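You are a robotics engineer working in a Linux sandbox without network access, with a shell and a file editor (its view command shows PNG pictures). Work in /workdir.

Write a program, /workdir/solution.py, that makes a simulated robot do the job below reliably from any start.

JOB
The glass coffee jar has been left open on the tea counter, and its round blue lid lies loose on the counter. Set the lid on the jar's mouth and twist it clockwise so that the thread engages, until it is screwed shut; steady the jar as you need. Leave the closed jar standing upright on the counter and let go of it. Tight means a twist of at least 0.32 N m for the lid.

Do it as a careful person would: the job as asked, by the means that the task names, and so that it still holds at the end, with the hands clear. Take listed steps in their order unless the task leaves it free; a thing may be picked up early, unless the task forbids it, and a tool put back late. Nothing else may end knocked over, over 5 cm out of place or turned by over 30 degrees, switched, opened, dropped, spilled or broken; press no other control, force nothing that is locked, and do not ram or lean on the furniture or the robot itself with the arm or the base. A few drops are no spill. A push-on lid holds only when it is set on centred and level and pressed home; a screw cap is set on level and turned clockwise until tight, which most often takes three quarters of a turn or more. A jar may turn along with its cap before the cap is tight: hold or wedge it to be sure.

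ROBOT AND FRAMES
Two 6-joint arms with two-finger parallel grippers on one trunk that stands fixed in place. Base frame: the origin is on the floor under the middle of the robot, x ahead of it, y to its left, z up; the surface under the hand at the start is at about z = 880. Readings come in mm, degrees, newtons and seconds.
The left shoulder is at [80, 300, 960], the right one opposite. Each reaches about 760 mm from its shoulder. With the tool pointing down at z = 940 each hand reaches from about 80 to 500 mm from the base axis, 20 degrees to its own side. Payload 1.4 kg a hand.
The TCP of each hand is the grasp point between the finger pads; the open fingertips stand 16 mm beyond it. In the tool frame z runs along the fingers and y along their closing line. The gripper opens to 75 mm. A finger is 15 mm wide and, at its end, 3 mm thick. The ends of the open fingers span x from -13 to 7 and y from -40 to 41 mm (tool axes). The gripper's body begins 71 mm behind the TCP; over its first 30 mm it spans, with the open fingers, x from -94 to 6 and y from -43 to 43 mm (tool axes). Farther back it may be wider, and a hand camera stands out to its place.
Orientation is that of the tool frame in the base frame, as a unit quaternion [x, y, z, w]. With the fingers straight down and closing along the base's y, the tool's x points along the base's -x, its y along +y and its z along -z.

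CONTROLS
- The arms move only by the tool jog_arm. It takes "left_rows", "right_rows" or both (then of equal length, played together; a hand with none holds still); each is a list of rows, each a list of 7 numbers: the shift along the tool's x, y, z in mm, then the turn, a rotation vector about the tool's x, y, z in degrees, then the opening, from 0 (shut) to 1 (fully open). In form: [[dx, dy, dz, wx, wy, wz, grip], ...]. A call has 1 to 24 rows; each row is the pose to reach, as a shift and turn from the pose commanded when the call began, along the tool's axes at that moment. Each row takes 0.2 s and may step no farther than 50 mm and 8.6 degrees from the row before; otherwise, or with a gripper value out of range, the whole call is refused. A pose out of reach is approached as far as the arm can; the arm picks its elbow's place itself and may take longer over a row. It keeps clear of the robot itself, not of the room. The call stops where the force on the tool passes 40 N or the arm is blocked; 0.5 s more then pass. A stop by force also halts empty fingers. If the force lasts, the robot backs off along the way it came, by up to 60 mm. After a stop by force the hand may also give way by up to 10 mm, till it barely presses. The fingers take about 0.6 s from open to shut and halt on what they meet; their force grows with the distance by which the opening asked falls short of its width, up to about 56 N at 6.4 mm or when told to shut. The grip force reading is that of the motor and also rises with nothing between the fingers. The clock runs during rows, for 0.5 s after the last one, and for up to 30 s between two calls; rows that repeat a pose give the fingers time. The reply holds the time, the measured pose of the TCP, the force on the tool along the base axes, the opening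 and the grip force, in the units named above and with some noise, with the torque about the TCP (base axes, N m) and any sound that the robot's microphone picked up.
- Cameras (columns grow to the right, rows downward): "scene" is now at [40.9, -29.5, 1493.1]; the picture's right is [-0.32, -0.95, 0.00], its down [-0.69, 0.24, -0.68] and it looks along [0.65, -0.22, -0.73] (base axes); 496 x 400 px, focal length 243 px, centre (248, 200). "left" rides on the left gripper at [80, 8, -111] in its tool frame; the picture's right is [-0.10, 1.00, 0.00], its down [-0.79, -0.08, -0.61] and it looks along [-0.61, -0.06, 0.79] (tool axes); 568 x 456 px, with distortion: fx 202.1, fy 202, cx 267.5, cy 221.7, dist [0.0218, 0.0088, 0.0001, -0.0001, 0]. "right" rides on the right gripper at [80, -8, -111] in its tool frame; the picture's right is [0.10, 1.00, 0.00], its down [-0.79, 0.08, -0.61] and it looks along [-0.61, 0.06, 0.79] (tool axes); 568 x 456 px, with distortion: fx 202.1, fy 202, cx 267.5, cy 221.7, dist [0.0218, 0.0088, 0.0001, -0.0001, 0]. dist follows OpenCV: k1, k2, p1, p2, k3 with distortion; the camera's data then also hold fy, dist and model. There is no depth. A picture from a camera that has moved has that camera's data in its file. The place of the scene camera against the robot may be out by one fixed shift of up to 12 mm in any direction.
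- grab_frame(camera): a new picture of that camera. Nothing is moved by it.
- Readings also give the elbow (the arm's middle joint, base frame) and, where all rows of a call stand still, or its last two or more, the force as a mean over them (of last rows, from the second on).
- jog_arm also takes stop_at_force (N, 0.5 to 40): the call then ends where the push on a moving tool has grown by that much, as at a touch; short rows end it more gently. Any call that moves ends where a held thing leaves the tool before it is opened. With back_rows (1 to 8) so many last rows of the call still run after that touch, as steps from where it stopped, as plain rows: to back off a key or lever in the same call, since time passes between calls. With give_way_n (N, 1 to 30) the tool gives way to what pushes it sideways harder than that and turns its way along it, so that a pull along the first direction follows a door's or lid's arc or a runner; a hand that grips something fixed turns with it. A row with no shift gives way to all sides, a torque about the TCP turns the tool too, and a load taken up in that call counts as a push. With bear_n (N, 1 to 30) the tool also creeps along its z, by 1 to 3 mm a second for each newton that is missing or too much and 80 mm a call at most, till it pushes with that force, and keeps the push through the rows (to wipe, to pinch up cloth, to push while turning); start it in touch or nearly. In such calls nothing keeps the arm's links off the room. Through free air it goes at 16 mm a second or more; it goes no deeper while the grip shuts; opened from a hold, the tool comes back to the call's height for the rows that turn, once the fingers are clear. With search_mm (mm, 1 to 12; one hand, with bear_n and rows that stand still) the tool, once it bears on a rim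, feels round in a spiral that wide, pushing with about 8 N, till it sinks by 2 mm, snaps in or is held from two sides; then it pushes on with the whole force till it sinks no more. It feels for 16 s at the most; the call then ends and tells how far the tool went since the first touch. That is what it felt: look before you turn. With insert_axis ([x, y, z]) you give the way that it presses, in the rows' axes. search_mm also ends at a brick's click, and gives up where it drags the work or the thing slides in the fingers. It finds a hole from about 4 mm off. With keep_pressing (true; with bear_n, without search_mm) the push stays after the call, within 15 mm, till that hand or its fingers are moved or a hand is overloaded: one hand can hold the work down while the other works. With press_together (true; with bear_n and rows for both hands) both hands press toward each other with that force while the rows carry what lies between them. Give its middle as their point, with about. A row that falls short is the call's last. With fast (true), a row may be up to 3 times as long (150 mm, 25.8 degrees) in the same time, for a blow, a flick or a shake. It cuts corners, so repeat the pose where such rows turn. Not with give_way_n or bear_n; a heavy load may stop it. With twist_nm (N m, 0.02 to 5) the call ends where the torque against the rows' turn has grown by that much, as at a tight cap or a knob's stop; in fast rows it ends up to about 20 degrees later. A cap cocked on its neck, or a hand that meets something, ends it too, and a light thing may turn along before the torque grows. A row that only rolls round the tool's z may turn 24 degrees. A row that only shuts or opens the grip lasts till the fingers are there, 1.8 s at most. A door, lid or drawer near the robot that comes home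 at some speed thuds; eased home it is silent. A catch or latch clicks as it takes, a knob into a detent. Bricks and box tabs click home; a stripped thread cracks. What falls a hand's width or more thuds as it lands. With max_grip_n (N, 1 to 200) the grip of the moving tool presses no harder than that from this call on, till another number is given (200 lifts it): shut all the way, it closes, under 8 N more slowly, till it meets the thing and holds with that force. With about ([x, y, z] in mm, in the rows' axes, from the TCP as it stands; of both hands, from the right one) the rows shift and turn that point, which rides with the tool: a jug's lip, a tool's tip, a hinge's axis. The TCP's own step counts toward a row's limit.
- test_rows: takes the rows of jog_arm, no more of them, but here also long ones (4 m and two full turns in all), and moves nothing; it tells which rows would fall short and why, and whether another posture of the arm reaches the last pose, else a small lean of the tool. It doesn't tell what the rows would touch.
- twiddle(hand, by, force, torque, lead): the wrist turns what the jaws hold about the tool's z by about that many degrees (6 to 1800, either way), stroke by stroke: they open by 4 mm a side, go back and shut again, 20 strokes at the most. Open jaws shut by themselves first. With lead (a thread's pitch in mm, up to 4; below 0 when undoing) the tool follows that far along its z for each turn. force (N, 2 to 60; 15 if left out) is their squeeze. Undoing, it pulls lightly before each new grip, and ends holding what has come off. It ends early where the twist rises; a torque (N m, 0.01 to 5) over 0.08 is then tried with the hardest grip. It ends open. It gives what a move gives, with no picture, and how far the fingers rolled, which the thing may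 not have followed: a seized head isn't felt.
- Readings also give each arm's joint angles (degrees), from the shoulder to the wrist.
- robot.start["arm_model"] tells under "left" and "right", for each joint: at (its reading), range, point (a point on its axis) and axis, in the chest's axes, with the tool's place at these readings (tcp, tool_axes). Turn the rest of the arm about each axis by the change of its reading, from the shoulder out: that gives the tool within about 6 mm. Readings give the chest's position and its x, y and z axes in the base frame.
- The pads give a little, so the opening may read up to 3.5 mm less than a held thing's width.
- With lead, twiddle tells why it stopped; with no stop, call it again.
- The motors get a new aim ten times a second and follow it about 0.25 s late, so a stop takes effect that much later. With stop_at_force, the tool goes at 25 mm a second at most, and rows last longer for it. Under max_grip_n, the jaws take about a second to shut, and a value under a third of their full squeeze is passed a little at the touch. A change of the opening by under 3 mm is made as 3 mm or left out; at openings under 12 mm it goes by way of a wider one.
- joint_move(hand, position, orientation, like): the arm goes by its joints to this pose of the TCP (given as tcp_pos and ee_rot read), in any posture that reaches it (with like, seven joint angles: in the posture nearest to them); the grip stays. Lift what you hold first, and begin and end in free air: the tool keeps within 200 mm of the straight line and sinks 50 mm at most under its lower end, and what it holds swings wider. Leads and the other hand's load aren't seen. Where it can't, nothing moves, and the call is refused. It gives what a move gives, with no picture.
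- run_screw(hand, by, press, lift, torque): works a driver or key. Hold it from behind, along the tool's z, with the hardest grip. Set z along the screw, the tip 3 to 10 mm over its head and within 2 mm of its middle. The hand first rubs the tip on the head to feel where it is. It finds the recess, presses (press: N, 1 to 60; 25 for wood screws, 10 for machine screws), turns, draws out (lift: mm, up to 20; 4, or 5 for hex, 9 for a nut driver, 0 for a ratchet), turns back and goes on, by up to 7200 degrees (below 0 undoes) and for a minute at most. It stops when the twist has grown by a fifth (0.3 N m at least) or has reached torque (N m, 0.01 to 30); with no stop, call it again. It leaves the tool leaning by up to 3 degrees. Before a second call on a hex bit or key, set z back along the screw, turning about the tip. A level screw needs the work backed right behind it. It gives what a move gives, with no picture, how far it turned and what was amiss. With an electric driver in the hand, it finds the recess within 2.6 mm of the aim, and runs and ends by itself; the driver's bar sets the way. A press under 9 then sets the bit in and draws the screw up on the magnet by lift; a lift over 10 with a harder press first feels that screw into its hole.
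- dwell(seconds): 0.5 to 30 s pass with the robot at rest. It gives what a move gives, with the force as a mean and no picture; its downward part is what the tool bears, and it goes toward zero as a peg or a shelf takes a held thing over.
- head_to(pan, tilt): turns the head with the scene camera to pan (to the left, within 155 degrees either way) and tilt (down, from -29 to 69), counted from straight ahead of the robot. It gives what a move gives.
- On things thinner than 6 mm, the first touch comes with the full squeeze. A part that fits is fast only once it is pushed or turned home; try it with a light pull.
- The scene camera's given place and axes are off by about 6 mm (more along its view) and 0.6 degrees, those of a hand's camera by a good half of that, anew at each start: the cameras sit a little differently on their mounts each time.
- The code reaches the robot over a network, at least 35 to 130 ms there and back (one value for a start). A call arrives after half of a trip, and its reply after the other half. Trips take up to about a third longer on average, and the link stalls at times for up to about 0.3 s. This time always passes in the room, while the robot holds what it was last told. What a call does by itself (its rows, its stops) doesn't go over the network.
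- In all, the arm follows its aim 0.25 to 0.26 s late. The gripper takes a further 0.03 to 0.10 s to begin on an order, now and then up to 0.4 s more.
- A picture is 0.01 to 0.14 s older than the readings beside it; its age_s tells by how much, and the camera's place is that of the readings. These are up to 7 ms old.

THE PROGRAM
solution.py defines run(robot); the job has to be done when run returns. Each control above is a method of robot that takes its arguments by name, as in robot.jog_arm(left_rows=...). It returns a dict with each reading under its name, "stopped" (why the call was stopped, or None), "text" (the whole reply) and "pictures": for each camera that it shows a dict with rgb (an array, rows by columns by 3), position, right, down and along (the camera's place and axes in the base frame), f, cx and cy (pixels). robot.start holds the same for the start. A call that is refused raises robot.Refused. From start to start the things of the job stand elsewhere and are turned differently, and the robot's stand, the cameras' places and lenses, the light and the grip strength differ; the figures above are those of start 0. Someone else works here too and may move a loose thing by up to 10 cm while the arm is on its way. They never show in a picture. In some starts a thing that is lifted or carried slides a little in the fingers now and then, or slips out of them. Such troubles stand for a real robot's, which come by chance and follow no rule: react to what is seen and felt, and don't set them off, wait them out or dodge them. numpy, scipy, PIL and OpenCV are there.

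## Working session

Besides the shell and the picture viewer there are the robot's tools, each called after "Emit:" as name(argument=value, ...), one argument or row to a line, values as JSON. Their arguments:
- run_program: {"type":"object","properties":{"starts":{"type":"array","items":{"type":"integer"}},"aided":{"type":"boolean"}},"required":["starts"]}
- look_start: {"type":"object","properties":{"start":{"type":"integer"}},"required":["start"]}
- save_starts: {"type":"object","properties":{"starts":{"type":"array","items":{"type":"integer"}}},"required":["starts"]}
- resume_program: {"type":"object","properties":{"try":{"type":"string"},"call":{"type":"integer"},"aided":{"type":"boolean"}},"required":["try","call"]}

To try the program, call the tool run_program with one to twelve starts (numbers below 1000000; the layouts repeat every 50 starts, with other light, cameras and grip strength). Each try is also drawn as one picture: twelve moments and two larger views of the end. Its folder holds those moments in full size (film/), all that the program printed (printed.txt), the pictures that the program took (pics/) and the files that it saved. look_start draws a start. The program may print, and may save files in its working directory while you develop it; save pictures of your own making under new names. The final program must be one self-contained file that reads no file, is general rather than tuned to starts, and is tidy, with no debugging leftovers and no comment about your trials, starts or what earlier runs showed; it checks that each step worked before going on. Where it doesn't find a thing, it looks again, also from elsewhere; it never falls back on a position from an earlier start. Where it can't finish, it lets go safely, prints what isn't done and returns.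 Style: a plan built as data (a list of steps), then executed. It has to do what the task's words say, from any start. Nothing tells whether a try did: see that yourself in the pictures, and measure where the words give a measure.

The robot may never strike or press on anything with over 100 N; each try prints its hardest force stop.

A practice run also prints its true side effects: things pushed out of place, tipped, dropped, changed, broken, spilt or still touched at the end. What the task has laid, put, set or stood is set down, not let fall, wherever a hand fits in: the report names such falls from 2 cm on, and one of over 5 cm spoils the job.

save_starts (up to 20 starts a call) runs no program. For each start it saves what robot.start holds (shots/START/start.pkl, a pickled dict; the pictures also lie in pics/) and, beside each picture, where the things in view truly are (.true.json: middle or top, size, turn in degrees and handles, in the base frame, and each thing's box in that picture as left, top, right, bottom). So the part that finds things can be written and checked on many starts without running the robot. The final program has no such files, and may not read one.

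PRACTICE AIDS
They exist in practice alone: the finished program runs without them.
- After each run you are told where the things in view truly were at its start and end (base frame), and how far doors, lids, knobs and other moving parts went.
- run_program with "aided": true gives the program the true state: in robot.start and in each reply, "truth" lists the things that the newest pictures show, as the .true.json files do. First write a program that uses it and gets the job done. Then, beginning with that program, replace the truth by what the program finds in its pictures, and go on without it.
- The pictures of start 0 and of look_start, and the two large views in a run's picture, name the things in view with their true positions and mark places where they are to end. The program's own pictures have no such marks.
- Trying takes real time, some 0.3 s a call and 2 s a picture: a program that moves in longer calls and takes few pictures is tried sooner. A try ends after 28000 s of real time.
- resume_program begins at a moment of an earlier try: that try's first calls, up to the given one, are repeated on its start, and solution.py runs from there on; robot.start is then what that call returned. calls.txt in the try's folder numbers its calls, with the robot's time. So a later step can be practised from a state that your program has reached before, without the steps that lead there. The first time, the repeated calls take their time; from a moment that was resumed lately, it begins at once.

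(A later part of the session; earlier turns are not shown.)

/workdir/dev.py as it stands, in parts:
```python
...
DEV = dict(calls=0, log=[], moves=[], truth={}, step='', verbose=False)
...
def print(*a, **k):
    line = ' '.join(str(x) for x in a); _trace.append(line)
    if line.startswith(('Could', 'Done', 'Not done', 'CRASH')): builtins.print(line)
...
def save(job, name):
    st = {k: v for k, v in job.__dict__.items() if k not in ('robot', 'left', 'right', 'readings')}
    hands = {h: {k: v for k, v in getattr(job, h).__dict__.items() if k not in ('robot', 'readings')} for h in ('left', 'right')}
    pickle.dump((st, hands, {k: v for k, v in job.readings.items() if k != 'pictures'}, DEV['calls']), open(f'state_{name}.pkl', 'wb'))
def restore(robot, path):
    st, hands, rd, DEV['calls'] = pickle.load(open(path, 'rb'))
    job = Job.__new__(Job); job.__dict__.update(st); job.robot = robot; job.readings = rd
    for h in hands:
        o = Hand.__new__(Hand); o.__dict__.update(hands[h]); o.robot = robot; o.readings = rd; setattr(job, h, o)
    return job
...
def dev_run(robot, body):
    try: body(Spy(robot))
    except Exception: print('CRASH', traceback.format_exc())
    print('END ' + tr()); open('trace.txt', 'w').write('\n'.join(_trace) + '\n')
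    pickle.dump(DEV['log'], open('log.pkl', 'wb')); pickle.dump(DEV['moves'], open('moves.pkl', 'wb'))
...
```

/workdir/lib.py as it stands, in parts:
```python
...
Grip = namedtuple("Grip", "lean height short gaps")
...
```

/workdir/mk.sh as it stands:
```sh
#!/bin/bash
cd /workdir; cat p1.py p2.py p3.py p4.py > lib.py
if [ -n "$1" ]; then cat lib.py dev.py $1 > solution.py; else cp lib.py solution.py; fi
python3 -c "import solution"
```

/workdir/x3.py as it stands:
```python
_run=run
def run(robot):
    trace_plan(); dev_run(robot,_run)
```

Emit:
run_program(
  starts=[17,19,21,28,29,30,31,32,33,34,35,37],
  aided=true,
)

```text
start 17: the program ran to its end; ended at 8 s after 4 calls; force stops 0; side effects: none; picture: runs/023_start17/film.png
truly, at the start (base frame, mm): coffee jar middle [574.0, -222.0, 961.0], turned -68.0 degrees; lid middle [618.0, 84.0, 893.0], turned 4.0 degrees; microwave door middle [538.0, -667.0, 1021.0], turned to 0.0 degrees (shut 0.0, open 100.0); kettle switch middle [717.0, 575.0, 918.0], turned to 0.0 degrees (shut 0.0, open 14.0); tea counter drawer 1 middle [726.0, -89.0, 710.0], slid to 0.0 (shut 0.0, open 391.0)
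truly, at the end (base frame, mm): coffee jar middle [574.0, -222.0, 961.0], turned -68.0 degrees; microwave door middle [538.0, -667.0, 1021.0], turned to 0.0 degrees (shut 0.0, open 100.0); lid middle [618.0, 84.0, 893.0], turned 4.0 degrees
truly, parts that move: microwave door turns from 0 (shut) to 100 (open) degrees: 0 at the start, 0 to 0 on the way, 0 at the end; kettle switch turns from 0 (shut) to 14 (open) degrees: 0 at the start, 0 to 0 on the way, 0 at the end; tea counter drawer 1 slides from 0 (shut) to 391 (open) mm: 0 at the start, 0 to 0 on the way, 0 at the end
CRASH Traceback (most recent call last):
  File "solution.py", line 1074, in dev_run
    try: body(Spy(robot))
         ~~~~^^^^^^^^^^^^
  File "solution.py", line 981, in run
    failed = attempt(job, PLAN)
  File "solution.py", line 971, in attempt
    step.action(job)
    ~~~~~~~~~~~^^^^^
  File "solution.py", line 1069, in f
    save(job, step.__name__)
    ~~~~^^^^^^^^^^^^^^^^^^^^
  File "solution.py", line 1054, in save
    pickle.dump((st, hands, {k: v for k, v in job.readings.items() if k != 'pictures'}, DEV['calls']), open(f'state_{name}.pkl', 'wb'))
    ~~~~~~~~~~~^^^^^^^^^^^^^^^^^^^^^^^^^^^^^^^^^^^^^^^^^^^^^^^^^^^^^^^^^^^^^^^^^^^^^^^^^^^^^^^^^^^^^^^^^^^^^^^^^^^^^^^^^^^^^^^^^^^^^^^^
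_pickle.PicklingError: Can't pickle <class '<run_path>.Grip'>: import of module '<run_path>' failed

start 19: the program ran to its end; ended at 9 s after 4 calls; force stops 0; side effects: none; picture: runs/023_start19/film.png
truly, at the start (base frame, mm): coffee jar middle [573.0, -142.0, 961.0], turned 150.0 degrees; lid middle [597.0, 126.0, 893.0], turned 5.0 degrees; microwave door middle [527.0, -626.0, 1021.0], turned to 0.0 degrees (shut 0.0, open 100.0); kettle switch middle [691.0, 618.0, 918.0], turned to 0.0 degrees (shut 0.0, open 14.0); tea counter drawer 1 middle [707.0, -45.0, 710.0], slid to 0.0 (shut 0.0, open 391.0)
truly, at the end (base frame, mm): coffee jar middle [573.0, -142.0, 961.0], turned 150.0 degrees; microwave door middle [527.0, -626.0, 1021.0], turned to 0.0 degrees (shut 0.0, open 100.0); lid middle [597.0, 126.0, 893.0], turned 5.0 degrees
truly, parts that move: microwave door turns from 0 (shut) to 100 (open) degrees: 0 at the start, 0 to 0 on the way, 0 at the end; kettle switch turns from 0 (shut) to 14 (open) degrees: 0 at the start, 0 to 0 on the way, 0 at the end; tea counter drawer 1 slides from 0 (shut) to 391 (open) mm: 0 at the start, 0 to 0 on the way, 0 at the end
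CRASH Traceback (most recent call last):
  File "solution.py", line 1074, in dev_run
    try: body(Spy(robot))
         ~~~~^^^^^^^^^^^^
  File "solution.py", line 981, in run
    failed = attempt(job, PLAN)
  File "solution.py", line 971, in attempt
    step.action(job)
    ~~~~~~~~~~~^^^^^
  File "solution.py", line 1069, in f
    save(job, step.__name__)
    ~~~~^^^^^^^^^^^^^^^^^^^^
  File "solution.py", line 1054, in save
    pickle.dump((st, hands, {k: v for k, v in job.readings.items() if k != 'pictures'}, DEV['calls']), open(f'state_{name}.pkl', 'wb'))
    ~~~~~~~~~~~^^^^^^^^^^^^^^^^^^^^^^^^^^^^^^^^^^^^^^^^^^^^^^^^^^^^^^^^^^^^^^^^^^^^^^^^^^^^^^^^^^^^^^^^^^^^^^^^^^^^^^^^^^^^^^^^^^^^^^^^
_pickle.PicklingError: Can't pickle <class '<run_path>.Grip'>: import of module '<run_path>' failed

start 21: the program ran to its end; ended at 9 s after 4 calls; force stops 0; side effects: none; picture: runs/023_start21/film.png
truly, at the start (base frame, mm): coffee jar middle [573.0, -95.0, 961.0], turned -157.0 degrees; lid middle [648.0, 9.0, 893.0], turned -6.0 degrees; tea counter drawer 1 middle [723.0, -180.0, 710.0], slid to 0.0 (shut 0.0, open 391.0); microwave door middle [434.0, -715.0, 1021.0], turned to 0.0 degrees (shut 0.0, open 100.0)
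truly, at the end (base frame, mm): coffee jar middle [573.0, -95.0, 961.0], turned -157.0 degrees; microwave door middle [434.0, -715.0, 1021.0], turned to 0.0 degrees (shut 0.0, open 100.0)
truly, parts that move: tea counter drawer 1 slides from 0 (shut) to 391 (open) mm: 0 at the start, 0 to 0 on the way, 0 at the end; microwave door turns from 0 (shut) to 100 (open) degrees: 0 at the start, 0 to 0 on the way, 0 at the end
CRASH Traceback (most recent call last):
  File "solution.py", line 1074, in dev_run
    try: body(Spy(robot))
         ~~~~^^^^^^^^^^^^
  File "solution.py", line 981, in run
    failed = attempt(job, PLAN)
  File "solution.py", line 971, in attempt
    step.action(job)
    ~~~~~~~~~~~^^^^^
  File "solution.py", line 1069, in f
    save(job, step.__name__)
    ~~~~^^^^^^^^^^^^^^^^^^^^
  File "solution.py", line 1054, in save
    pickle.dump((st, hands, {k: v for k, v in job.readings.items() if k != 'pictures'}, DEV['calls']), open(f'state_{name}.pkl', 'wb'))
    ~~~~~~~~~~~^^^^^^^^^^^^^^^^^^^^^^^^^^^^^^^^^^^^^^^^^^^^^^^^^^^^^^^^^^^^^^^^^^^^^^^^^^^^^^^^^^^^^^^^^^^^^^^^^^^^^^^^^^^^^^^^^^^^^^^^
_pickle.PicklingError: Can't pickle <class '<run_path>.Grip'>: import of module '<run_path>' failed

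start 28: the program ran to its end; ended at 8 s after 4 calls; force stops 0; side effects: none; picture: runs/023_start28/film.png
truly, at the start (base frame, mm): coffee jar middle [550.0, -101.0, 961.0], turned -107.0 degrees; lid middle [597.0, 101.0, 893.0], turned -3.0 degrees; microwave door middle [431.0, -635.0, 1021.0], turned to 0.0 degrees (shut 0.0, open 100.0); tea counter drawer 1 middle [685.0, -83.0, 710.0], slid to 0.0 (shut 0.0, open 391.0)
truly, at the end (base frame, mm): coffee jar middle [550.0, -101.0, 961.0], turned -107.0 degrees; microwave door middle [431.0, -635.0, 1021.0], turned to 0.0 degrees (shut 0.0, open 100.0); lid middle [597.0, 101.0, 893.0], turned -3.0 degrees; microwave turntable middle [596.0, -652.0, 928.0], turned to 0.0 degrees (shut 0.0, open 90.0)
truly, parts that move: microwave door turns from 0 (shut) to 100 (open) degrees: 0 at the start, 0 to 0 on the way, 0 at the end; tea counter drawer 1 slides from 0 (shut) to 391 (open) mm: 0 at the start, 0 to 0 on the way, 0 at the end; microwave turntable turns from 0 (shut) to 90 (open) degrees: 0 at the start, 0 to 0 on the way, 0 at the end
CRASH Traceback (most recent call last):
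  File "solution.py", line 1074, in dev_run
    try: body(Spy(robot))
         ~~~~^^^^^^^^^^^^
  File "solution.py", line 981, in run
    failed = attempt(job, PLAN)
  File "solution.py", line 971, in attempt
    step.action(job)
    ~~~~~~~~~~~^^^^^
  File "solution.py", line 1069, in f
    save(job, step.__name__)
    ~~~~^^^^^^^^^^^^^^^^^^^^
  File "solution.py", line 1054, in save
    pickle.dump((st, hands, {k: v for k, v in job.readings.items() if k != 'pictures'}, DEV['calls']), open(f'state_{name}.pkl', 'wb'))
    ~~~~~~~~~~~^^^^^^^^^^^^^^^^^^^^^^^^^^^^^^^^^^^^^^^^^^^^^^^^^^^^^^^^^^^^^^^^^^^^^^^^^^^^^^^^^^^^^^^^^^^^^^^^^^^^^^^^^^^^^^^^^^^^^^^^
_pickle.PicklingError: Can't pickle <class '<run_path>.Grip'>: import of module '<run_path>' failed

start 29: the program ran to its end; ended at 9 s after 4 calls; force stops 0; side effects: none; picture: runs/023_start29/film.png
truly, at the start (base frame, mm): coffee jar middle [549.0, -243.0, 961.0], turned 39.0 degrees; lid middle [560.0, 65.0, 893.0], turned 3.0 degrees; kettle switch middle [668.0, 554.0, 918.0], turned to 0.0 degrees (shut 0.0, open 14.0); tea counter drawer 1 middle [665.0, -110.0, 710.0], slid to 0.0 (shut 0.0, open 391.0); microwave door middle [468.0, -685.0, 1021.0], turned to 0.0 degrees (shut 0.0, open 100.0)
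truly, at the end (base frame, mm): coffee jar middle [549.0, -243.0, 961.0], turned 39.0 degrees; lid middle [560.0, 65.0, 893.0], turned 3.0 degrees; microwave door middle [468.0, -685.0, 1021.0], turned to 0.0 degrees (shut 0.0, open 100.0); kettle switch middle [668.0, 554.0, 918.0], turned to 0.0 degrees (shut 0.0, open 14.0)
truly, parts that move: kettle switch turns from 0 (shut) to 14 (open) degrees: 0 at the start, 0 to 0 on the way, 0 at the end; tea counter drawer 1 slides from 0 (shut) to 391 (open) mm: 0 at the start, 0 to 0 on the way, 0 at the end; microwave door turns from 0 (shut) to 100 (open) degrees: 0 at the start, 0 to 0 on the way, 0 at the end
CRASH Traceback (most recent call last):
  File "solution.py", line 1074, in dev_run
    try: body(Spy(robot))
         ~~~~^^^^^^^^^^^^
  File "solution.py", line 981, in run
    failed = attempt(job, PLAN)
  File "solution.py", line 971, in attempt
    step.action(job)
    ~~~~~~~~~~~^^^^^
  File "solution.py", line 1069, in f
    save(job, step.__name__)
    ~~~~^^^^^^^^^^^^^^^^^^^^
  File "solution.py", line 1054, in save
    pickle.dump((st, hands, {k: v for k, v in job.readings.items() if k != 'pictures'}, DEV['calls']), open(f'state_{name}.pkl', 'wb'))
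    ~~~~~~~~~~~^^^^^^^^^^^^^^^^^^^^^^^^^^^^^^^^^^^^^^^^^^^^^^^^^^^^^^^^^^^^^^^^^^^^^^^^^^^^^^^^^^^^^^^^^^^^^^^^^^^^^^^^^^^^^^^^^^^^^^^^
_pickle.PicklingError: Can't pickle <class '<run_path>.Grip'>: import of module '<run_path>' failed

start 30: the program ran to its end; ended at 9 s after 4 calls; force stops 0; side effects: none; picture: runs/023_start30/film.png
truly, at the start (base frame, mm): coffee jar middle [528.0, -141.0, 961.0], turned -64.0 degrees; lid middle [573.0, 88.0, 893.0], turned -4.0 degrees; microwave door middle [389.0, -644.0, 1021.0], turned to 0.0 degrees (shut 0.0, open 100.0); tea counter drawer 1 middle [656.0, -98.0, 710.0], slid to 0.0 (shut 0.0, open 391.0); kettle switch middle [740.0, 560.0, 918.0], turned to 0.0 degrees (shut 0.0, open 14.0); kitchen sponge middle [845.0, -312.0, 900.0]
truly, at the end (base frame, mm): coffee jar middle [528.0, -141.0, 961.0], turned -64.0 degrees; microwave door middle [389.0, -644.0, 1021.0], turned to 0.0 degrees (shut 0.0, open 100.0); lid middle [573.0, 88.0, 893.0], turned -4.0 degrees; microwave turntable middle [553.0, -665.0, 928.0], turned to 0.0 degrees (shut 0.0, open 90.0)
truly, parts that move: microwave door turns from 0 (shut) to 100 (open) degrees: 0 at the start, 0 to 0 on the way, 0 at the end; tea counter drawer 1 slides from 0 (shut) to 391 (open) mm: 0 at the start, 0 to 0 on the way, 0 at the end; kettle switch turns from 0 (shut) to 14 (open) degrees: 0 at the start, 0 to 0 on the way, 0 at the end; microwave turntable turns from 0 (shut) to 90 (open) degrees: 0 at the start, 0 to 0 on the way, 0 at the end
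CRASH Traceback (most recent call last):
  File "solution.py", line 1074, in dev_run
    try: body(Spy(robot))
         ~~~~^^^^^^^^^^^^
  File "solution.py", line 981, in run
    failed = attempt(job, PLAN)
  File "solution.py", line 971, in attempt
    step.action(job)
    ~~~~~~~~~~~^^^^^
  File "solution.py", line 1069, in f
    save(job, step.__name__)
    ~~~~^^^^^^^^^^^^^^^^^^^^
  File "solution.py", line 1054, in save
    pickle.dump((st, hands, {k: v for k, v in job.readings.items() if k != 'pictures'}, DEV['calls']), open(f'state_{name}.pkl', 'wb'))
    ~~~~~~~~~~~^^^^^^^^^^^^^^^^^^^^^^^^^^^^^^^^^^^^^^^^^^^^^^^^^^^^^^^^^^^^^^^^^^^^^^^^^^^^^^^^^^^^^^^^^^^^^^^^^^^^^^^^^^^^^^^^^^^^^^^^
_pickle.PicklingError: Can't pickle <class '<run_path>.Grip'>: import of module '<run_path>' failed

start 31: the program ran to its end; ended at 8 s after 4 calls; force stops 0; side effects: none; picture: runs/023_start31/film.png
truly, at the start (base frame, mm): coffee jar middle [548.0, -144.0, 961.0], turned -121.0 degrees; lid middle [595.0, 46.0, 893.0], turned -4.0 degrees; tea counter drawer 1 middle [677.0, -141.0, 710.0], slid to 0.0 (shut 0.0, open 391.0); microwave door middle [407.0, -686.0, 1021.0], turned to 0.0 degrees (shut 0.0, open 100.0); kettle switch middle [765.0, 517.0, 918.0], turned to 0.0 degrees (shut 0.0, open 14.0)
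truly, at the end (base frame, mm): coffee jar middle [548.0, -144.0, 961.0], turned -121.0 degrees; microwave door middle [407.0, -686.0, 1021.0], turned to 0.0 degrees (shut 0.0, open 100.0); lid middle [595.0, 46.0, 893.0], turned -4.0 degrees
truly, parts that move: tea counter drawer 1 slides from 0 (shut) to 391 (open) mm: 0 at the start, 0 to 0 on the way, 0 at the end; microwave door turns from 0 (shut) to 100 (open) degrees: 0 at the start, 0 to 0 on the way, 0 at the end; kettle switch turns from 0 (shut) to 14 (open) degrees: 0 at the start, 0 to 0 on the way, 0 at the end
CRASH Traceback (most recent call last):
  File "solution.py", line 1074, in dev_run
    try: body(Spy(robot))
         ~~~~^^^^^^^^^^^^
  File "solution.py", line 981, in run
    failed = attempt(job, PLAN)
  File "solution.py", line 971, in attempt
    step.action(job)
    ~~~~~~~~~~~^^^^^
  File "solution.py", line 1069, in f
    save(job, step.__name__)
    ~~~~^^^^^^^^^^^^^^^^^^^^
  File "solution.py", line 1054, in save
    pickle.dump((st, hands, {k: v for k, v in job.readings.items() if k != 'pictures'}, DEV['calls']), open(f'state_{name}.pkl', 'wb'))
    ~~~~~~~~~~~^^^^^^^^^^^^^^^^^^^^^^^^^^^^^^^^^^^^^^^^^^^^^^^^^^^^^^^^^^^^^^^^^^^^^^^^^^^^^^^^^^^^^^^^^^^^^^^^^^^^^^^^^^^^^^^^^^^^^^^^
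_pickle.PicklingError: Can't pickle <class '<run_path>.Grip'>: import of module '<run_path>' failed

start 32: the program ran to its end; ended at 9 s after 4 calls; force stops 0; side effects: none; picture: runs/023_start32/film.png
truly, at the start (base frame, mm): coffee jar middle [595.0, -58.0, 961.0], turned -62.0 degrees; lid middle [617.0, 78.0, 893.0], turned -1.0 degrees; microwave door middle [470.0, -663.0, 1021.0], turned to 0.0 degrees (shut 0.0, open 100.0); tea counter drawer 1 middle [709.0, -103.0, 710.0], slid to 0.0 (shut 0.0, open 391.0); kettle switch middle [760.0, 558.0, 918.0], turned to 0.0 degrees (shut 0.0, open 14.0)
truly, at the end (base frame, mm): coffee jar middle [595.0, -58.0, 961.0], turned -62.0 degrees; microwave door middle [470.0, -663.0, 1021.0], turned to 0.0 degrees (shut 0.0, open 100.0); lid middle [617.0, 78.0, 893.0], turned -1.0 degrees
truly, parts that move: microwave door turns from 0 (shut) to 100 (open) degrees: 0 at the start, 0 to 0 on the way, 0 at the end; tea counter drawer 1 slides from 0 (shut) to 391 (open) mm: 0 at the start, 0 to 0 on the way, 0 at the end; kettle switch turns from 0 (shut) to 14 (open) degrees: 0 at the start, 0 to 0 on the way, 0 at the end
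CRASH Traceback (most recent call last):
  File "solution.py", line 1074, in dev_run
    try: body(Spy(robot))
         ~~~~^^^^^^^^^^^^
  File "solution.py", line 981, in run
    failed = attempt(job, PLAN)
  File "solution.py", line 971, in attempt
    step.action(job)
    ~~~~~~~~~~~^^^^^
  File "solution.py", line 1069, in f
    save(job, step.__name__)
    ~~~~^^^^^^^^^^^^^^^^^^^^
  File "solution.py", line 1054, in save
    pickle.dump((st, hands, {k: v for k, v in job.readings.items() if k != 'pictures'}, DEV['calls']), open(f'state_{name}.pkl', 'wb'))
    ~~~~~~~~~~~^^^^^^^^^^^^^^^^^^^^^^^^^^^^^^^^^^^^^^^^^^^^^^^^^^^^^^^^^^^^^^^^^^^^^^^^^^^^^^^^^^^^^^^^^^^^^^^^^^^^^^^^^^^^^^^^^^^^^^^^
_pickle.PicklingError: Can't pickle <class '<run_path>.Grip'>: import of module '<run_path>' failed

start 33: the program ran to its end; ended at 8 s after 4 calls; force stops 0; side effects: none; picture: runs/023_start33/film.png
truly, at the start (base frame, mm): coffee jar middle [585.0, -254.0, 961.0], turned -124.0 degrees; lid middle [639.0, 25.0, 893.0], turned -7.0 degrees; tea counter drawer 1 middle [712.0, -165.0, 710.0], slid to 0.0 (shut 0.0, open 391.0); microwave door middle [420.0, -699.0, 1021.0], turned to 0.0 degrees (shut 0.0, open 100.0)
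truly, at the end (base frame, mm): coffee jar middle [585.0, -254.0, 961.0], turned -124.0 degrees; microwave door middle [420.0, -699.0, 1021.0], turned to 0.0 degrees (shut 0.0, open 100.0)
truly, parts that move: tea counter drawer 1 slides from 0 (shut) to 391 (open) mm: 0 at the start, 0 to 0 on the way, 0 at the end; microwave door turns from 0 (shut) to 100 (open) degrees: 0 at the start, 0 to 0 on the way, 0 at the end
CRASH Traceback (most recent call last):
  File "solution.py", line 1074, in dev_run
    try: body(Spy(robot))
         ~~~~^^^^^^^^^^^^
  File "solution.py", line 981, in run
    failed = attempt(job, PLAN)
  File "solution.py", line 971, in attempt
    step.action(job)
    ~~~~~~~~~~~^^^^^
  File "solution.py", line 1069, in f
    save(job, step.__name__)
    ~~~~^^^^^^^^^^^^^^^^^^^^
  File "solution.py", line 1054, in save
    pickle.dump((st, hands, {k: v for k, v in job.readings.items() if k != 'pictures'}, DEV['calls']), open(f'state_{name}.pkl', 'wb'))
    ~~~~~~~~~~~^^^^^^^^^^^^^^^^^^^^^^^^^^^^^^^^^^^^^^^^^^^^^^^^^^^^^^^^^^^^^^^^^^^^^^^^^^^^^^^^^^^^^^^^^^^^^^^^^^^^^^^^^^^^^^^^^^^^^^^^
_pickle.PicklingError: Can't pickle <class '<run_path>.Grip'>: import of module '<run_path>' failed

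start 34: the program ran to its end; ended at 8 s after 4 calls; force stops 0; side effects: none; picture: runs/023_start34/film.png
truly, at the start (base frame, mm): coffee jar middle [561.0, -192.0, 961.0], turned 29.0 degrees; tea counter drawer 1 middle [702.0, -193.0, 710.0], slid to 0.0 (shut 0.0, open 391.0); lid middle [626.0, -4.0, 893.0], turned -6.0 degrees; kettle switch middle [810.0, 461.0, 918.0], turned to 0.0 degrees (shut 0.0, open 14.0)
truly, at the end (base frame, mm): coffee jar middle [561.0, -192.0, 961.0], turned 29.0 degrees; microwave door middle [416.0, -730.0, 1021.0], turned to 0.0 degrees (shut 0.0, open 100.0)
truly, parts that move: tea counter drawer 1 slides from 0 (shut) to 391 (open) mm: 0 at the start, 0 to 0 on the way, 0 at the end; kettle switch turns from 0 (shut) to 14 (open) degrees: 0 at the start, 0 to 0 on the way, 0 at the end; microwave door turns from 0 (shut) to 100 (open) degrees: 0 at the start, 0 to 0 on the way, 0 at the end
CRASH Traceback (most recent call last):
  File "solution.py", line 1074, in dev_run
    try: body(Spy(robot))
         ~~~~^^^^^^^^^^^^
  File "solution.py", line 981, in run
    failed = attempt(job, PLAN)
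  File "solution.py", line 971, in attempt
    step.action(job)
    ~~~~~~~~~~~^^^^^
  File "solution.py", line 1069, in f
    save(job, step.__name__)
    ~~~~^^^^^^^^^^^^^^^^^^^^
  File "solution.py", line 1054, in save
    pickle.dump((st, hands, {k: v for k, v in job.readings.items() if k != 'pictures'}, DEV['calls']), open(f'state_{name}.pkl', 'wb'))
    ~~~~~~~~~~~^^^^^^^^^^^^^^^^^^^^^^^^^^^^^^^^^^^^^^^^^^^^^^^^^^^^^^^^^^^^^^^^^^^^^^^^^^^^^^^^^^^^^^^^^^^^^^^^^^^^^^^^^^^^^^^^^^^^^^^^
_pickle.PicklingError: Can't pickle <class '<run_path>.Grip'>: import of module '<run_path>' failed

start 35: the program ran to its end; ended at 9 s after 4 calls; force stops 0; side effects: none; picture: runs/023_start35/film.png
truly, at the start (base frame, mm): coffee jar middle [585.0, -44.0, 961.0], turned 112.0 degrees; lid middle [618.0, 85.0, 893.0], turned 4.0 degrees; microwave door middle [544.0, -667.0, 1021.0], turned to 0.0 degrees (shut 0.0, open 100.0); kettle switch middle [714.0, 576.0, 918.0], turned to 0.0 degrees (shut 0.0, open 14.0); tea counter drawer 1 middle [727.0, -87.0, 710.0], slid to 0.0 (shut 0.0, open 391.0)
truly, at the end (base frame, mm): coffee jar middle [585.0, -44.0, 961.0], turned 112.0 degrees; microwave door middle [544.0, -667.0, 1021.0], turned to 0.0 degrees (shut 0.0, open 100.0); lid middle [618.0, 85.0, 893.0], turned 4.0 degrees
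truly, parts that move: microwave door turns from 0 (shut) to 100 (open) degrees: 0 at the start, 0 to 0 on the way, 0 at the end; kettle switch turns from 0 (shut) to 14 (open) degrees: 0 at the start, 0 to 0 on the way, 0 at the end; tea counter drawer 1 slides from 0 (shut) to 391 (open) mm: 0 at the start, 0 to 0 on the way, 0 at the end
CRASH Traceback (most recent call last):
  File "solution.py", line 1074, in dev_run
    try: body(Spy(robot))
         ~~~~^^^^^^^^^^^^
  File "solution.py", line 981, in run
    failed = attempt(job, PLAN)
  File "solution.py", line 971, in attempt
    step.action(job)
    ~~~~~~~~~~~^^^^^
  File "solution.py", line 1069, in f
    save(job, step.__name__)
    ~~~~^^^^^^^^^^^^^^^^^^^^
  File "solution.py", line 1054, in save
    pickle.dump((st, hands, {k: v for k, v in job.readings.items() if k != 'pictures'}, DEV['calls']), open(f'state_{name}.pkl', 'wb'))
    ~~~~~~~~~~~^^^^^^^^^^^^^^^^^^^^^^^^^^^^^^^^^^^^^^^^^^^^^^^^^^^^^^^^^^^^^^^^^^^^^^^^^^^^^^^^^^^^^^^^^^^^^^^^^^^^^^^^^^^^^^^^^^^^^^^^
_pickle.PicklingError: Can't pickle <class '<run_path>.Grip'>: import of module '<run_path>' failed

start 37: the program ran to its end; ended at 8 s after 4 calls; force stops 0; side effects: none; picture: runs/023_start37/film.png
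truly, at the start (base frame, mm): coffee jar middle [548.0, -157.0, 961.0], turned 162.0 degrees; lid middle [645.0, 60.0, 893.0], turned -6.0 degrees; microwave door middle [433.0, -666.0, 1021.0], turned to 0.0 degrees (shut 0.0, open 100.0); tea counter drawer 1 middle [720.0, -130.0, 710.0], slid to 0.0 (shut 0.0, open 391.0)
truly, at the end (base frame, mm): coffee jar middle [548.0, -157.0, 961.0], turned 162.0 degrees; microwave door middle [433.0, -666.0, 1021.0], turned to 0.0 degrees (shut 0.0, open 100.0); lid middle [645.0, 60.0, 893.0], turned -6.0 degrees
truly, parts that move: microwave door turns from 0 (shut) to 100 (open) degrees: 0 at the start, 0 to 0 on the way, 0 at the end; tea counter drawer 1 slides from 0 (shut) to 391 (open) mm: 0 at the start, 0 to 0 on the way, 0 at the end
CRASH Traceback (most recent call last):
  File "solution.py", line 1074, in dev_run
    try: body(Spy(robot))
         ~~~~^^^^^^^^^^^^
  File "solution.py", line 981, in run
    failed = attempt(job, PLAN)
  File "solution.py", line 971, in attempt
    step.action(job)
    ~~~~~~~~~~~^^^^^
  File "solution.py", line 1069, in f
    save(job, step.__name__)
    ~~~~^^^^^^^^^^^^^^^^^^^^
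  File "solution.py", line 1054, in save
    pickle.dump((st, hands, {k: v for k, v in job.readings.items() if k != 'pictures'}, DEV['calls']), open(f'state_{name}.pkl', 'wb'))
    ~~~~~~~~~~~^^^^^^^^^^^^^^^^^^^^^^^^^^^^^^^^^^^^^^^^^^^^^^^^^^^^^^^^^^^^^^^^^^^^^^^^^^^^^^^^^^^^^^^^^^^^^^^^^^^^^^^^^^^^^^^^^^^^^^^^
_pickle.PicklingError: Can't pickle <class '<run_path>.Grip'>: import of module '<run_path>' failed
```

```bash
cd /workdir && python3 - <<'E'
s=open('dev.py').read()
s=s.replace("st = {k: v for k, v in job.__dict__.items() if k not in ('robot', 'left', 'right', 'readings')}","st = {k: tuple(v) if k.endswith('_grip') else v for k, v in job.__dict__.items() if k not in ('robot', 'left', 'right', 'readings')}")
s=s.replace("job.__dict__.update(st);","job.__dict__.update({k: Grip(*v) if k.endswith('_grip') else v for k, v in st.items()});")
s=s.replace("f'state_{name}.pkl'","f'state_{name}_{DEV[\"calls\"]}.pkl'")
s=s.replace("print('CRASH', traceback.format_exc())","print('TB', traceback.format_exc()); print('CRASH', traceback.format_exc().strip().split('\\n')[-1][:150])")
open('dev.py','w').write(s)
E
./mk.sh x3.py
```

```text
(no output)
```

Emit:
run_program(
  starts=[21,33],
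  aided=true,
)

```text
start 21: the program ran to its end; ended at 206 s after 140 calls; force stops 0; side effects: none; picture: runs/024_start21/film.png
truly, at the start (base frame, mm): coffee jar middle [573.0, -95.0, 961.0], turned -157.0 degrees; lid middle [648.0, 9.0, 893.0], turned -6.0 degrees; tea counter drawer 1 middle [723.0, -180.0, 710.0], slid to 0.0 (shut 0.0, open 391.0); microwave door middle [434.0, -715.0, 1021.0], turned to 0.0 degrees (shut 0.0, open 100.0)
truly, at the end (base frame, mm): coffee jar middle [608.0, 22.0, 961.0], turned -149.0 degrees; microwave door middle [434.0, -715.0, 1021.0], turned to 0.0 degrees (shut 0.0, open 100.0); lid middle [608.0, 22.0, 1034.0], turned 89.0 degrees
truly, parts that move: tea counter drawer 1 slides from 0 (shut) to 391 (open) mm: 0 at the start, 0 to 0 on the way, 0 at the end; microwave door turns from 0 (shut) to 100 (open) degrees: 0 at the start, 0 to 0 on the way, 0 at the end; tea counter drawer 2 slides from 0 (shut) to 391 (open) mm: -0 at the start, -0 to -0 on the way, -0 at the end; kettle switch turns from 0 (shut) to 14 (open) degrees: 0 at the start, 0 to 0 on the way, 0 at the end
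Done: the lid is screwed tight and the jar stands on the counter.

start 33: the program ran to its end; ended at 216 s after 141 calls; force stops 0; side effects: none; picture: runs/024_start33/film.png
truly, at the start (base frame, mm): coffee jar middle [585.0, -254.0, 961.0], turned -124.0 degrees; lid middle [639.0, 25.0, 893.0], turned -7.0 degrees; tea counter drawer 1 middle [712.0, -165.0, 710.0], slid to 0.0 (shut 0.0, open 391.0); microwave door middle [420.0, -699.0, 1021.0], turned to 0.0 degrees (shut 0.0, open 100.0)
truly, at the end (base frame, mm): coffee jar middle [571.0, -251.0, 961.0], turned -119.0 degrees; lid middle [571.0, -251.0, 1034.0], turned 60.0 degrees; microwave door middle [420.0, -699.0, 1021.0], turned to 0.0 degrees (shut 0.0, open 100.0)
truly, parts that move: tea counter drawer 1 slides from 0 (shut) to 391 (open) mm: 0 at the start, 0 to 0 on the way, 0 at the end; microwave door turns from 0 (shut) to 100 (open) degrees: 0 at the start, 0 to 0 on the way, 0 at the end; tea counter drawer 2 slides from 0 (shut) to 391 (open) mm: -0 at the start, -0 to -0 on the way, -0 at the end; kettle switch turns from 0 (shut) to 14 (open) degrees: 0 at the start, 0 to 0 on the way, 0 at the end
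Done: the lid is screwed tight and the jar stands on the counter.
```

```bash
cd /workdir && python3 summ.py 024; sed -n '/STEP take_lid/,/STEP bring_jar/p' runs/024_start21/trace.txt | cut -c1-170;  sed -n '/STEP seat_lid/,/STEP screw/p' runs/024_start21/trace.txt | cut -c1-170; sed -n '/STEP put_jar_back/,/STEP let_go/p' runs/024_start33/trace.txt | cut -c1-170
```

```text
024_start21 OK t204 waist 73.3 pushed 1 looks 5 hooks 1 gapend 73.2 Tmax 0.51 seatz 1037 turned 264 (max 264) tilt 1 q tnJ 0.52 tlL 0.92 twJ 0.42 slL 0.62 slJ 0.19
024_start33 OK t214 waist 73.6 pushed 4 looks 2 hooks 1 gapend 72.9 Tmax 0.54 seatz 1037 turned 266 (max 267) tilt 1 q tnJ 0.39 tlL 0.90 twJ 0.43 slL 0.66 slJ 0.28
STEP take_lid
   mv 20 l 15 F p0.0 [559.9  56.3 995. ] h-26 err [-0.6 -0.6 -0.5] 0.5 Mz 0.04 0.03 g 75.0 58.6 jar [566, -140, 962] y-162 t1 lid [648, 9, 893] y-6 t0
   mv 21 l 3 F p0.0 [587.1  43.7 965.8] h-26 err [-0.7  0.   0.3] 0.2 Mz 0.02 -0.03 g 75.0 58.6 jar [566, -140, 962] y-162 t1 lid [648, 9, 893] y-6 t0
   fit 2 left 50 [653.3   3.1 878.8] q 1.00 off [-0.2 -0.2 -4.8] jar [566, -140, 962] y-162 t1 lid [648, 9, 893] y-6 t0
   mv 23 l 5 F p0.0 [626.1  16.4 939.7] h-26 err [-0.3  0.1  1.4] 0.3 Mz 0.03 0.02 g 75.0 58.6 jar [566, -140, 962] y-162 t1 lid [648, 9, 893] y-6 t0
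   fit 3 left 50 [652.7   2.6 880.8] q 1.00 off [-0.5  0.  -4.9] jar [566, -140, 962] y-162 t1 lid [648, 9, 893] y-6 t0
   mv 25 l 3 F p0.0 [641.8   7.2 917.4] h-26 err [ 0.2 -0.6 -2.9] 0.3 Mz 0.03 -0.01 g 75.0 58.6 jar [566, -140, 962] y-162 t1 lid [648, 9, 893] y-6 t0
   fit 4 left 50 [653.5   1.8 880.7] q 0.92 off [-0.5  0.  -4.8] jar [566, -140, 962] y-162 t1 lid [648, 9, 893] y-6 t0
   mv 27 l 3 F p0.0 [647.8   3.  914.2] h-26 err [ 2.5 -1.3  5.8] 1.0 Mz -0.05 -0.01 g 75.0 58.6 jar [566, -140, 962] y-162 t1 lid [648, 9, 893] y-6 t0
   mv 28 l 4 F p0.0 [650.5   5.  897.1] h-26 err [-0.1  1.6 -2.2] 0.2 Mz 0.04 -0.03 g 75.0 58.6 jar [566, -140, 962] y-162 t1 lid [648, 9, 893] y-6 t0
   mv 29 l 1 F p0.0 [649.5   2.8 898.8] h-26 err [-0.1 -0.8 -0.5] 0.2 Mz -0.01 -0.01 g 75.0 58.6 jar [566, -140, 962] y-162 t1 lid [648, 9, 893] y-6 t0
   mv 31 l 3 F p0.0 [647.8   4.5 901.6] h-26 err [-2.4  0.2 -9.9] 0.8 Mz -0.02 0.02 g 64.1 58.6 jar [566, -140, 962] y-162 t1 lid [646, 10, 895] y-6 t1
   mv 32 l 14 F p0.0 [650.  212.2 909.5] h-8 err [-0.   0.4 -2.7] 0.6 Mz 0.01 0.04 g 64.1 58.6 jar [566, -140, 962] y-162 t1 lid [647, 216, 905] y11 t0
  done call 32 t 46.4 gaps 64.1 58.6 jar [566, -140, 962] y-162 t1 lid [647, 216, 905] y11 t0
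STEP bring_jar
STEP seat_lid
   mv 51 l 10 F p0.0 [ 633.   149.7 1092.1] h-26 err [-1.4  1.8  4.6] 0.6 Mz 0.01 -0.08 g 64.1 73.3 jar [609, 22, 962] y-149 t0 lid [631, 155, 1089] y-6 t1
   mv 52 l 7 F p0.0 [ 571.7   42.9 1087.5] h-27 err [-0.2 -0.6 -0.1] 0.5 Mz -0.06 -0.1 g 64.1 73.3 jar [609, 22, 961] y-149 t0 lid [570, 46, 1083] y-7 t0
   fit 7 left 50 [ 573.6   41.3 1070.9   -1.9   -0.7] q 0.62 off [-0.3 -0.2 -4.5] jar [609, 22, 961] y-149 t0 lid [570, 46, 1083] y-7 t0
   fit 7 left 141 [613.4  17.7 881.2] q 0.35 off [-0.3 -0.2 -4.5] jar [609, 22, 961] y-149 t0 lid [570, 46, 1083] y-7 t0
   mv 54 l 9 F p0.0 [ 611.5   19.5 1073.8] h-27 err [-0.3  0.6  1.4] 0.2 Mz 0.0 0.01 g 64.1 73.3 jar [609, 22, 962] y-149 t0 lid [611, 24, 1070] y-7 t2
   fit 8 left 50 [ 613.8   18.7 1057.1    0.1    0. ] q 0.84 off [-0.3 -0.1 -4.6] jar [609, 22, 961] y-149 t0 lid [611, 24, 1070] y-7 t2
   fit 8 left 141 [613.4  17.1 881.1] q 0.25 off [-0.3 -0.1 -4.6] jar [609, 22, 961] y-149 t0 lid [611, 24, 1070] y-7 t2
   mv 56 l 1 F p0.0 [ 609.8   18.  1067. ] h-27 err [-0.7 -0.9 -6.2] 0.6 Mz 0.03 0.05 g 64.1 73.3 jar [609, 22, 961] y-149 t0 lid [609, 22, 1062] y-7 t0
   fit 9 left 50 [ 612.3   16.7 1050.1    0.    -0.2] q 0.80 off [-0.3 -0.1 -4.7] jar [609, 22, 961] y-149 t0 lid [609, 22, 1062] y-7 t0
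   fit 9 left 141 [614.7  16.1 881.3] q 0.24 off [-0.3 -0.1 -4.7] jar [609, 22, 961] y-149 t0 lid [609, 22, 1062] y-7 t0
   mv 58 l 2 F p0.0 [ 613.9   18.4 1081.2] h-27 err [0.9 1.5 7.8] 0.7 Mz 0.07 0.02 g 64.1 73.3 jar [609, 22, 961] y-149 t0 lid [612, 20, 1078] y-7 t1
   fit 10 left 50 [ 616.5   16.  1065.     0.2   -0.1] q 0.90 off [-0.4 -0.2 -4.7] jar [609, 22, 961] y-149 t0 lid [612, 20, 1078] y-7 t1
   fit 10 left 141 [615.   18.2 881.1] q 0.21 off [-0.4 -0.2 -4.7] jar [609, 22, 961] y-149 t0 lid [612, 20, 1078] y-7 t1
   mv 60 l 2 F p0.0 [ 613.    18.9 1069.8] h-27 err [ 0.7 -0.5 -3.5] 0.3 Mz 0.01 0.05 g 64.1 73.3 jar [609, 22, 961] y-149 t0 lid [611, 22, 1064] y-7 t0
   fit 11 left 50 [ 615.    17.5 1052.3   -0.1   -0.1] q 0.82 off [-0.2 -0.3 -4.5] jar [609, 22, 961] y-149 t0 lid [611, 22, 1064] y-7 t0
   fit 11 left 141 [614.4  18.1 881.2] q 0.19 off [-0.2 -0.3 -4.5] jar [609, 22, 961] y-149 t0 lid [611, 22, 1064] y-7 t0
   mv 62 l 10 F p0.0 [ 604.7   22.6 1074.9] h-27 err [ 0.8 -0.5  4.7] 0.7 Mz 0.05 0.01 g 64.1 73.3 jar [609, 22, 961] y-149 t0 lid [603, 25, 1071] y-7 t13
   mv 63 l 6 c p0.0 [ 604.2   22.7 1060.4] h-27 err [ 0.3 -0.7  0.2] 0.3 Mz -0.02 -0.06 g 64.1 73.3 jar [609, 22, 962] y-149 t0 lid [603, 25, 1058] y-7 t12
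   mv 64 l 1 c p1.5 [ 602.5   22.1 1055.6] h-27 err [-1.  -2.  -3.6] 0.9 Mz 0.02 -0.03 g 64.1 73.3 jar [609, 22, 961] y-149 t0 lid [602, 26, 1053] y-7 t12
   mv 65 l 4 c p1.5 [ 608.4   20.8 1047.6] h-27 err [-2.2 -0.5 -8.6] 1.4 Mz 0.01 -0.01 g 64.1 73.3 jar [609, 22, 961] y-149 t0 lid [607, 24, 1045] y-7 t11
   mv 66 l 9 c p1.5 [ 612.1   18.6 1040.5] h-27 err [ -0.4  -0.8 -14.6] 1.5 Mz -0.04 -0.01 g 64.1 73.2 jar [609, 22, 962] y-149 t1 lid [611, 22, 1037] y-7 t1
   mv 67 l 5 c p2.0 [ 611.9   19.1 1041.4] h-27 err [ 0.2 -0.4 -9.7] 1.4 Mz -0.05 0.01 g 64.1 73.2 jar [609, 22, 962] y-149 t1 lid [610, 22, 1037] y-7 t1
  done call 67 t 95.3 gaps 64.1 73.2 jar [609, 22, 962] y-149 t1 lid [610, 22, 1037] y-7 t1
STEP screw_lid
STEP put_jar_back
   mv 129 r 5 F p-4.5 [ 584.4   32.9 1042.6] h32 err [-1.7  0.5 -4.7] 0.9 Mz 0.04 -0.06 g 74.8 63.9 jar [590, 29, 965] y-91 t1 lid [592, 30, 1037] y87 t1
   mv 130 r 1 F p-4.5 [ 587.    32.9 1046.5] h32 err [ 0.5 -0.9 -0.8] 0.2 Mz 0.04 -0.1 g 74.8 63.9 jar [593, 32, 968] y-91 t1 lid [593, 32, 1040] y87 t1
   mv 132 r 29 F p-4.5 [ 565.  -249.6 1046.8] h6 err [-0.9  0.7 -0.5] 0.6 Mz 0.0 -0.09 g 74.8 63.8 jar [570, -251, 973] y-118 t0 lid [570, -251, 1045] y60 t0
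   mv 133 r 5 c p-4.5 [ 566.  -249.4 1035. ] h6 err [1.  0.1 0.7] 0.3 Mz 0.03 -0.05 g 74.8 63.6 jar [571, -251, 962] y-118 t0 lid [571, -251, 1034] y60 t0
   mv 134 r 3 c p0.0 [ 565.4 -249.4 1033.1] h6 err [-0.6  0.1 -1.9] 0.3 Mz 0.04 0.02 g 74.8 63.6 jar [571, -251, 962] y-119 t0 lid [571, -251, 1034] y60 t0
   mv 136 r 9 F p0.0 [ 466.8 -258.4 1040.8] h6 err [0.7 1.3 7.4] 1.5 Mz 0.02 0.02 g 74.8 74.6 jar [571, -251, 961] y-119 t0 lid [571, -251, 1034] y60 t0
  done call 136 t 210.3 gaps 74.8 74.6 jar [571, -251, 961] y-119 t0 lid [571, -251, 1034] y60 t0
STEP let_go
```

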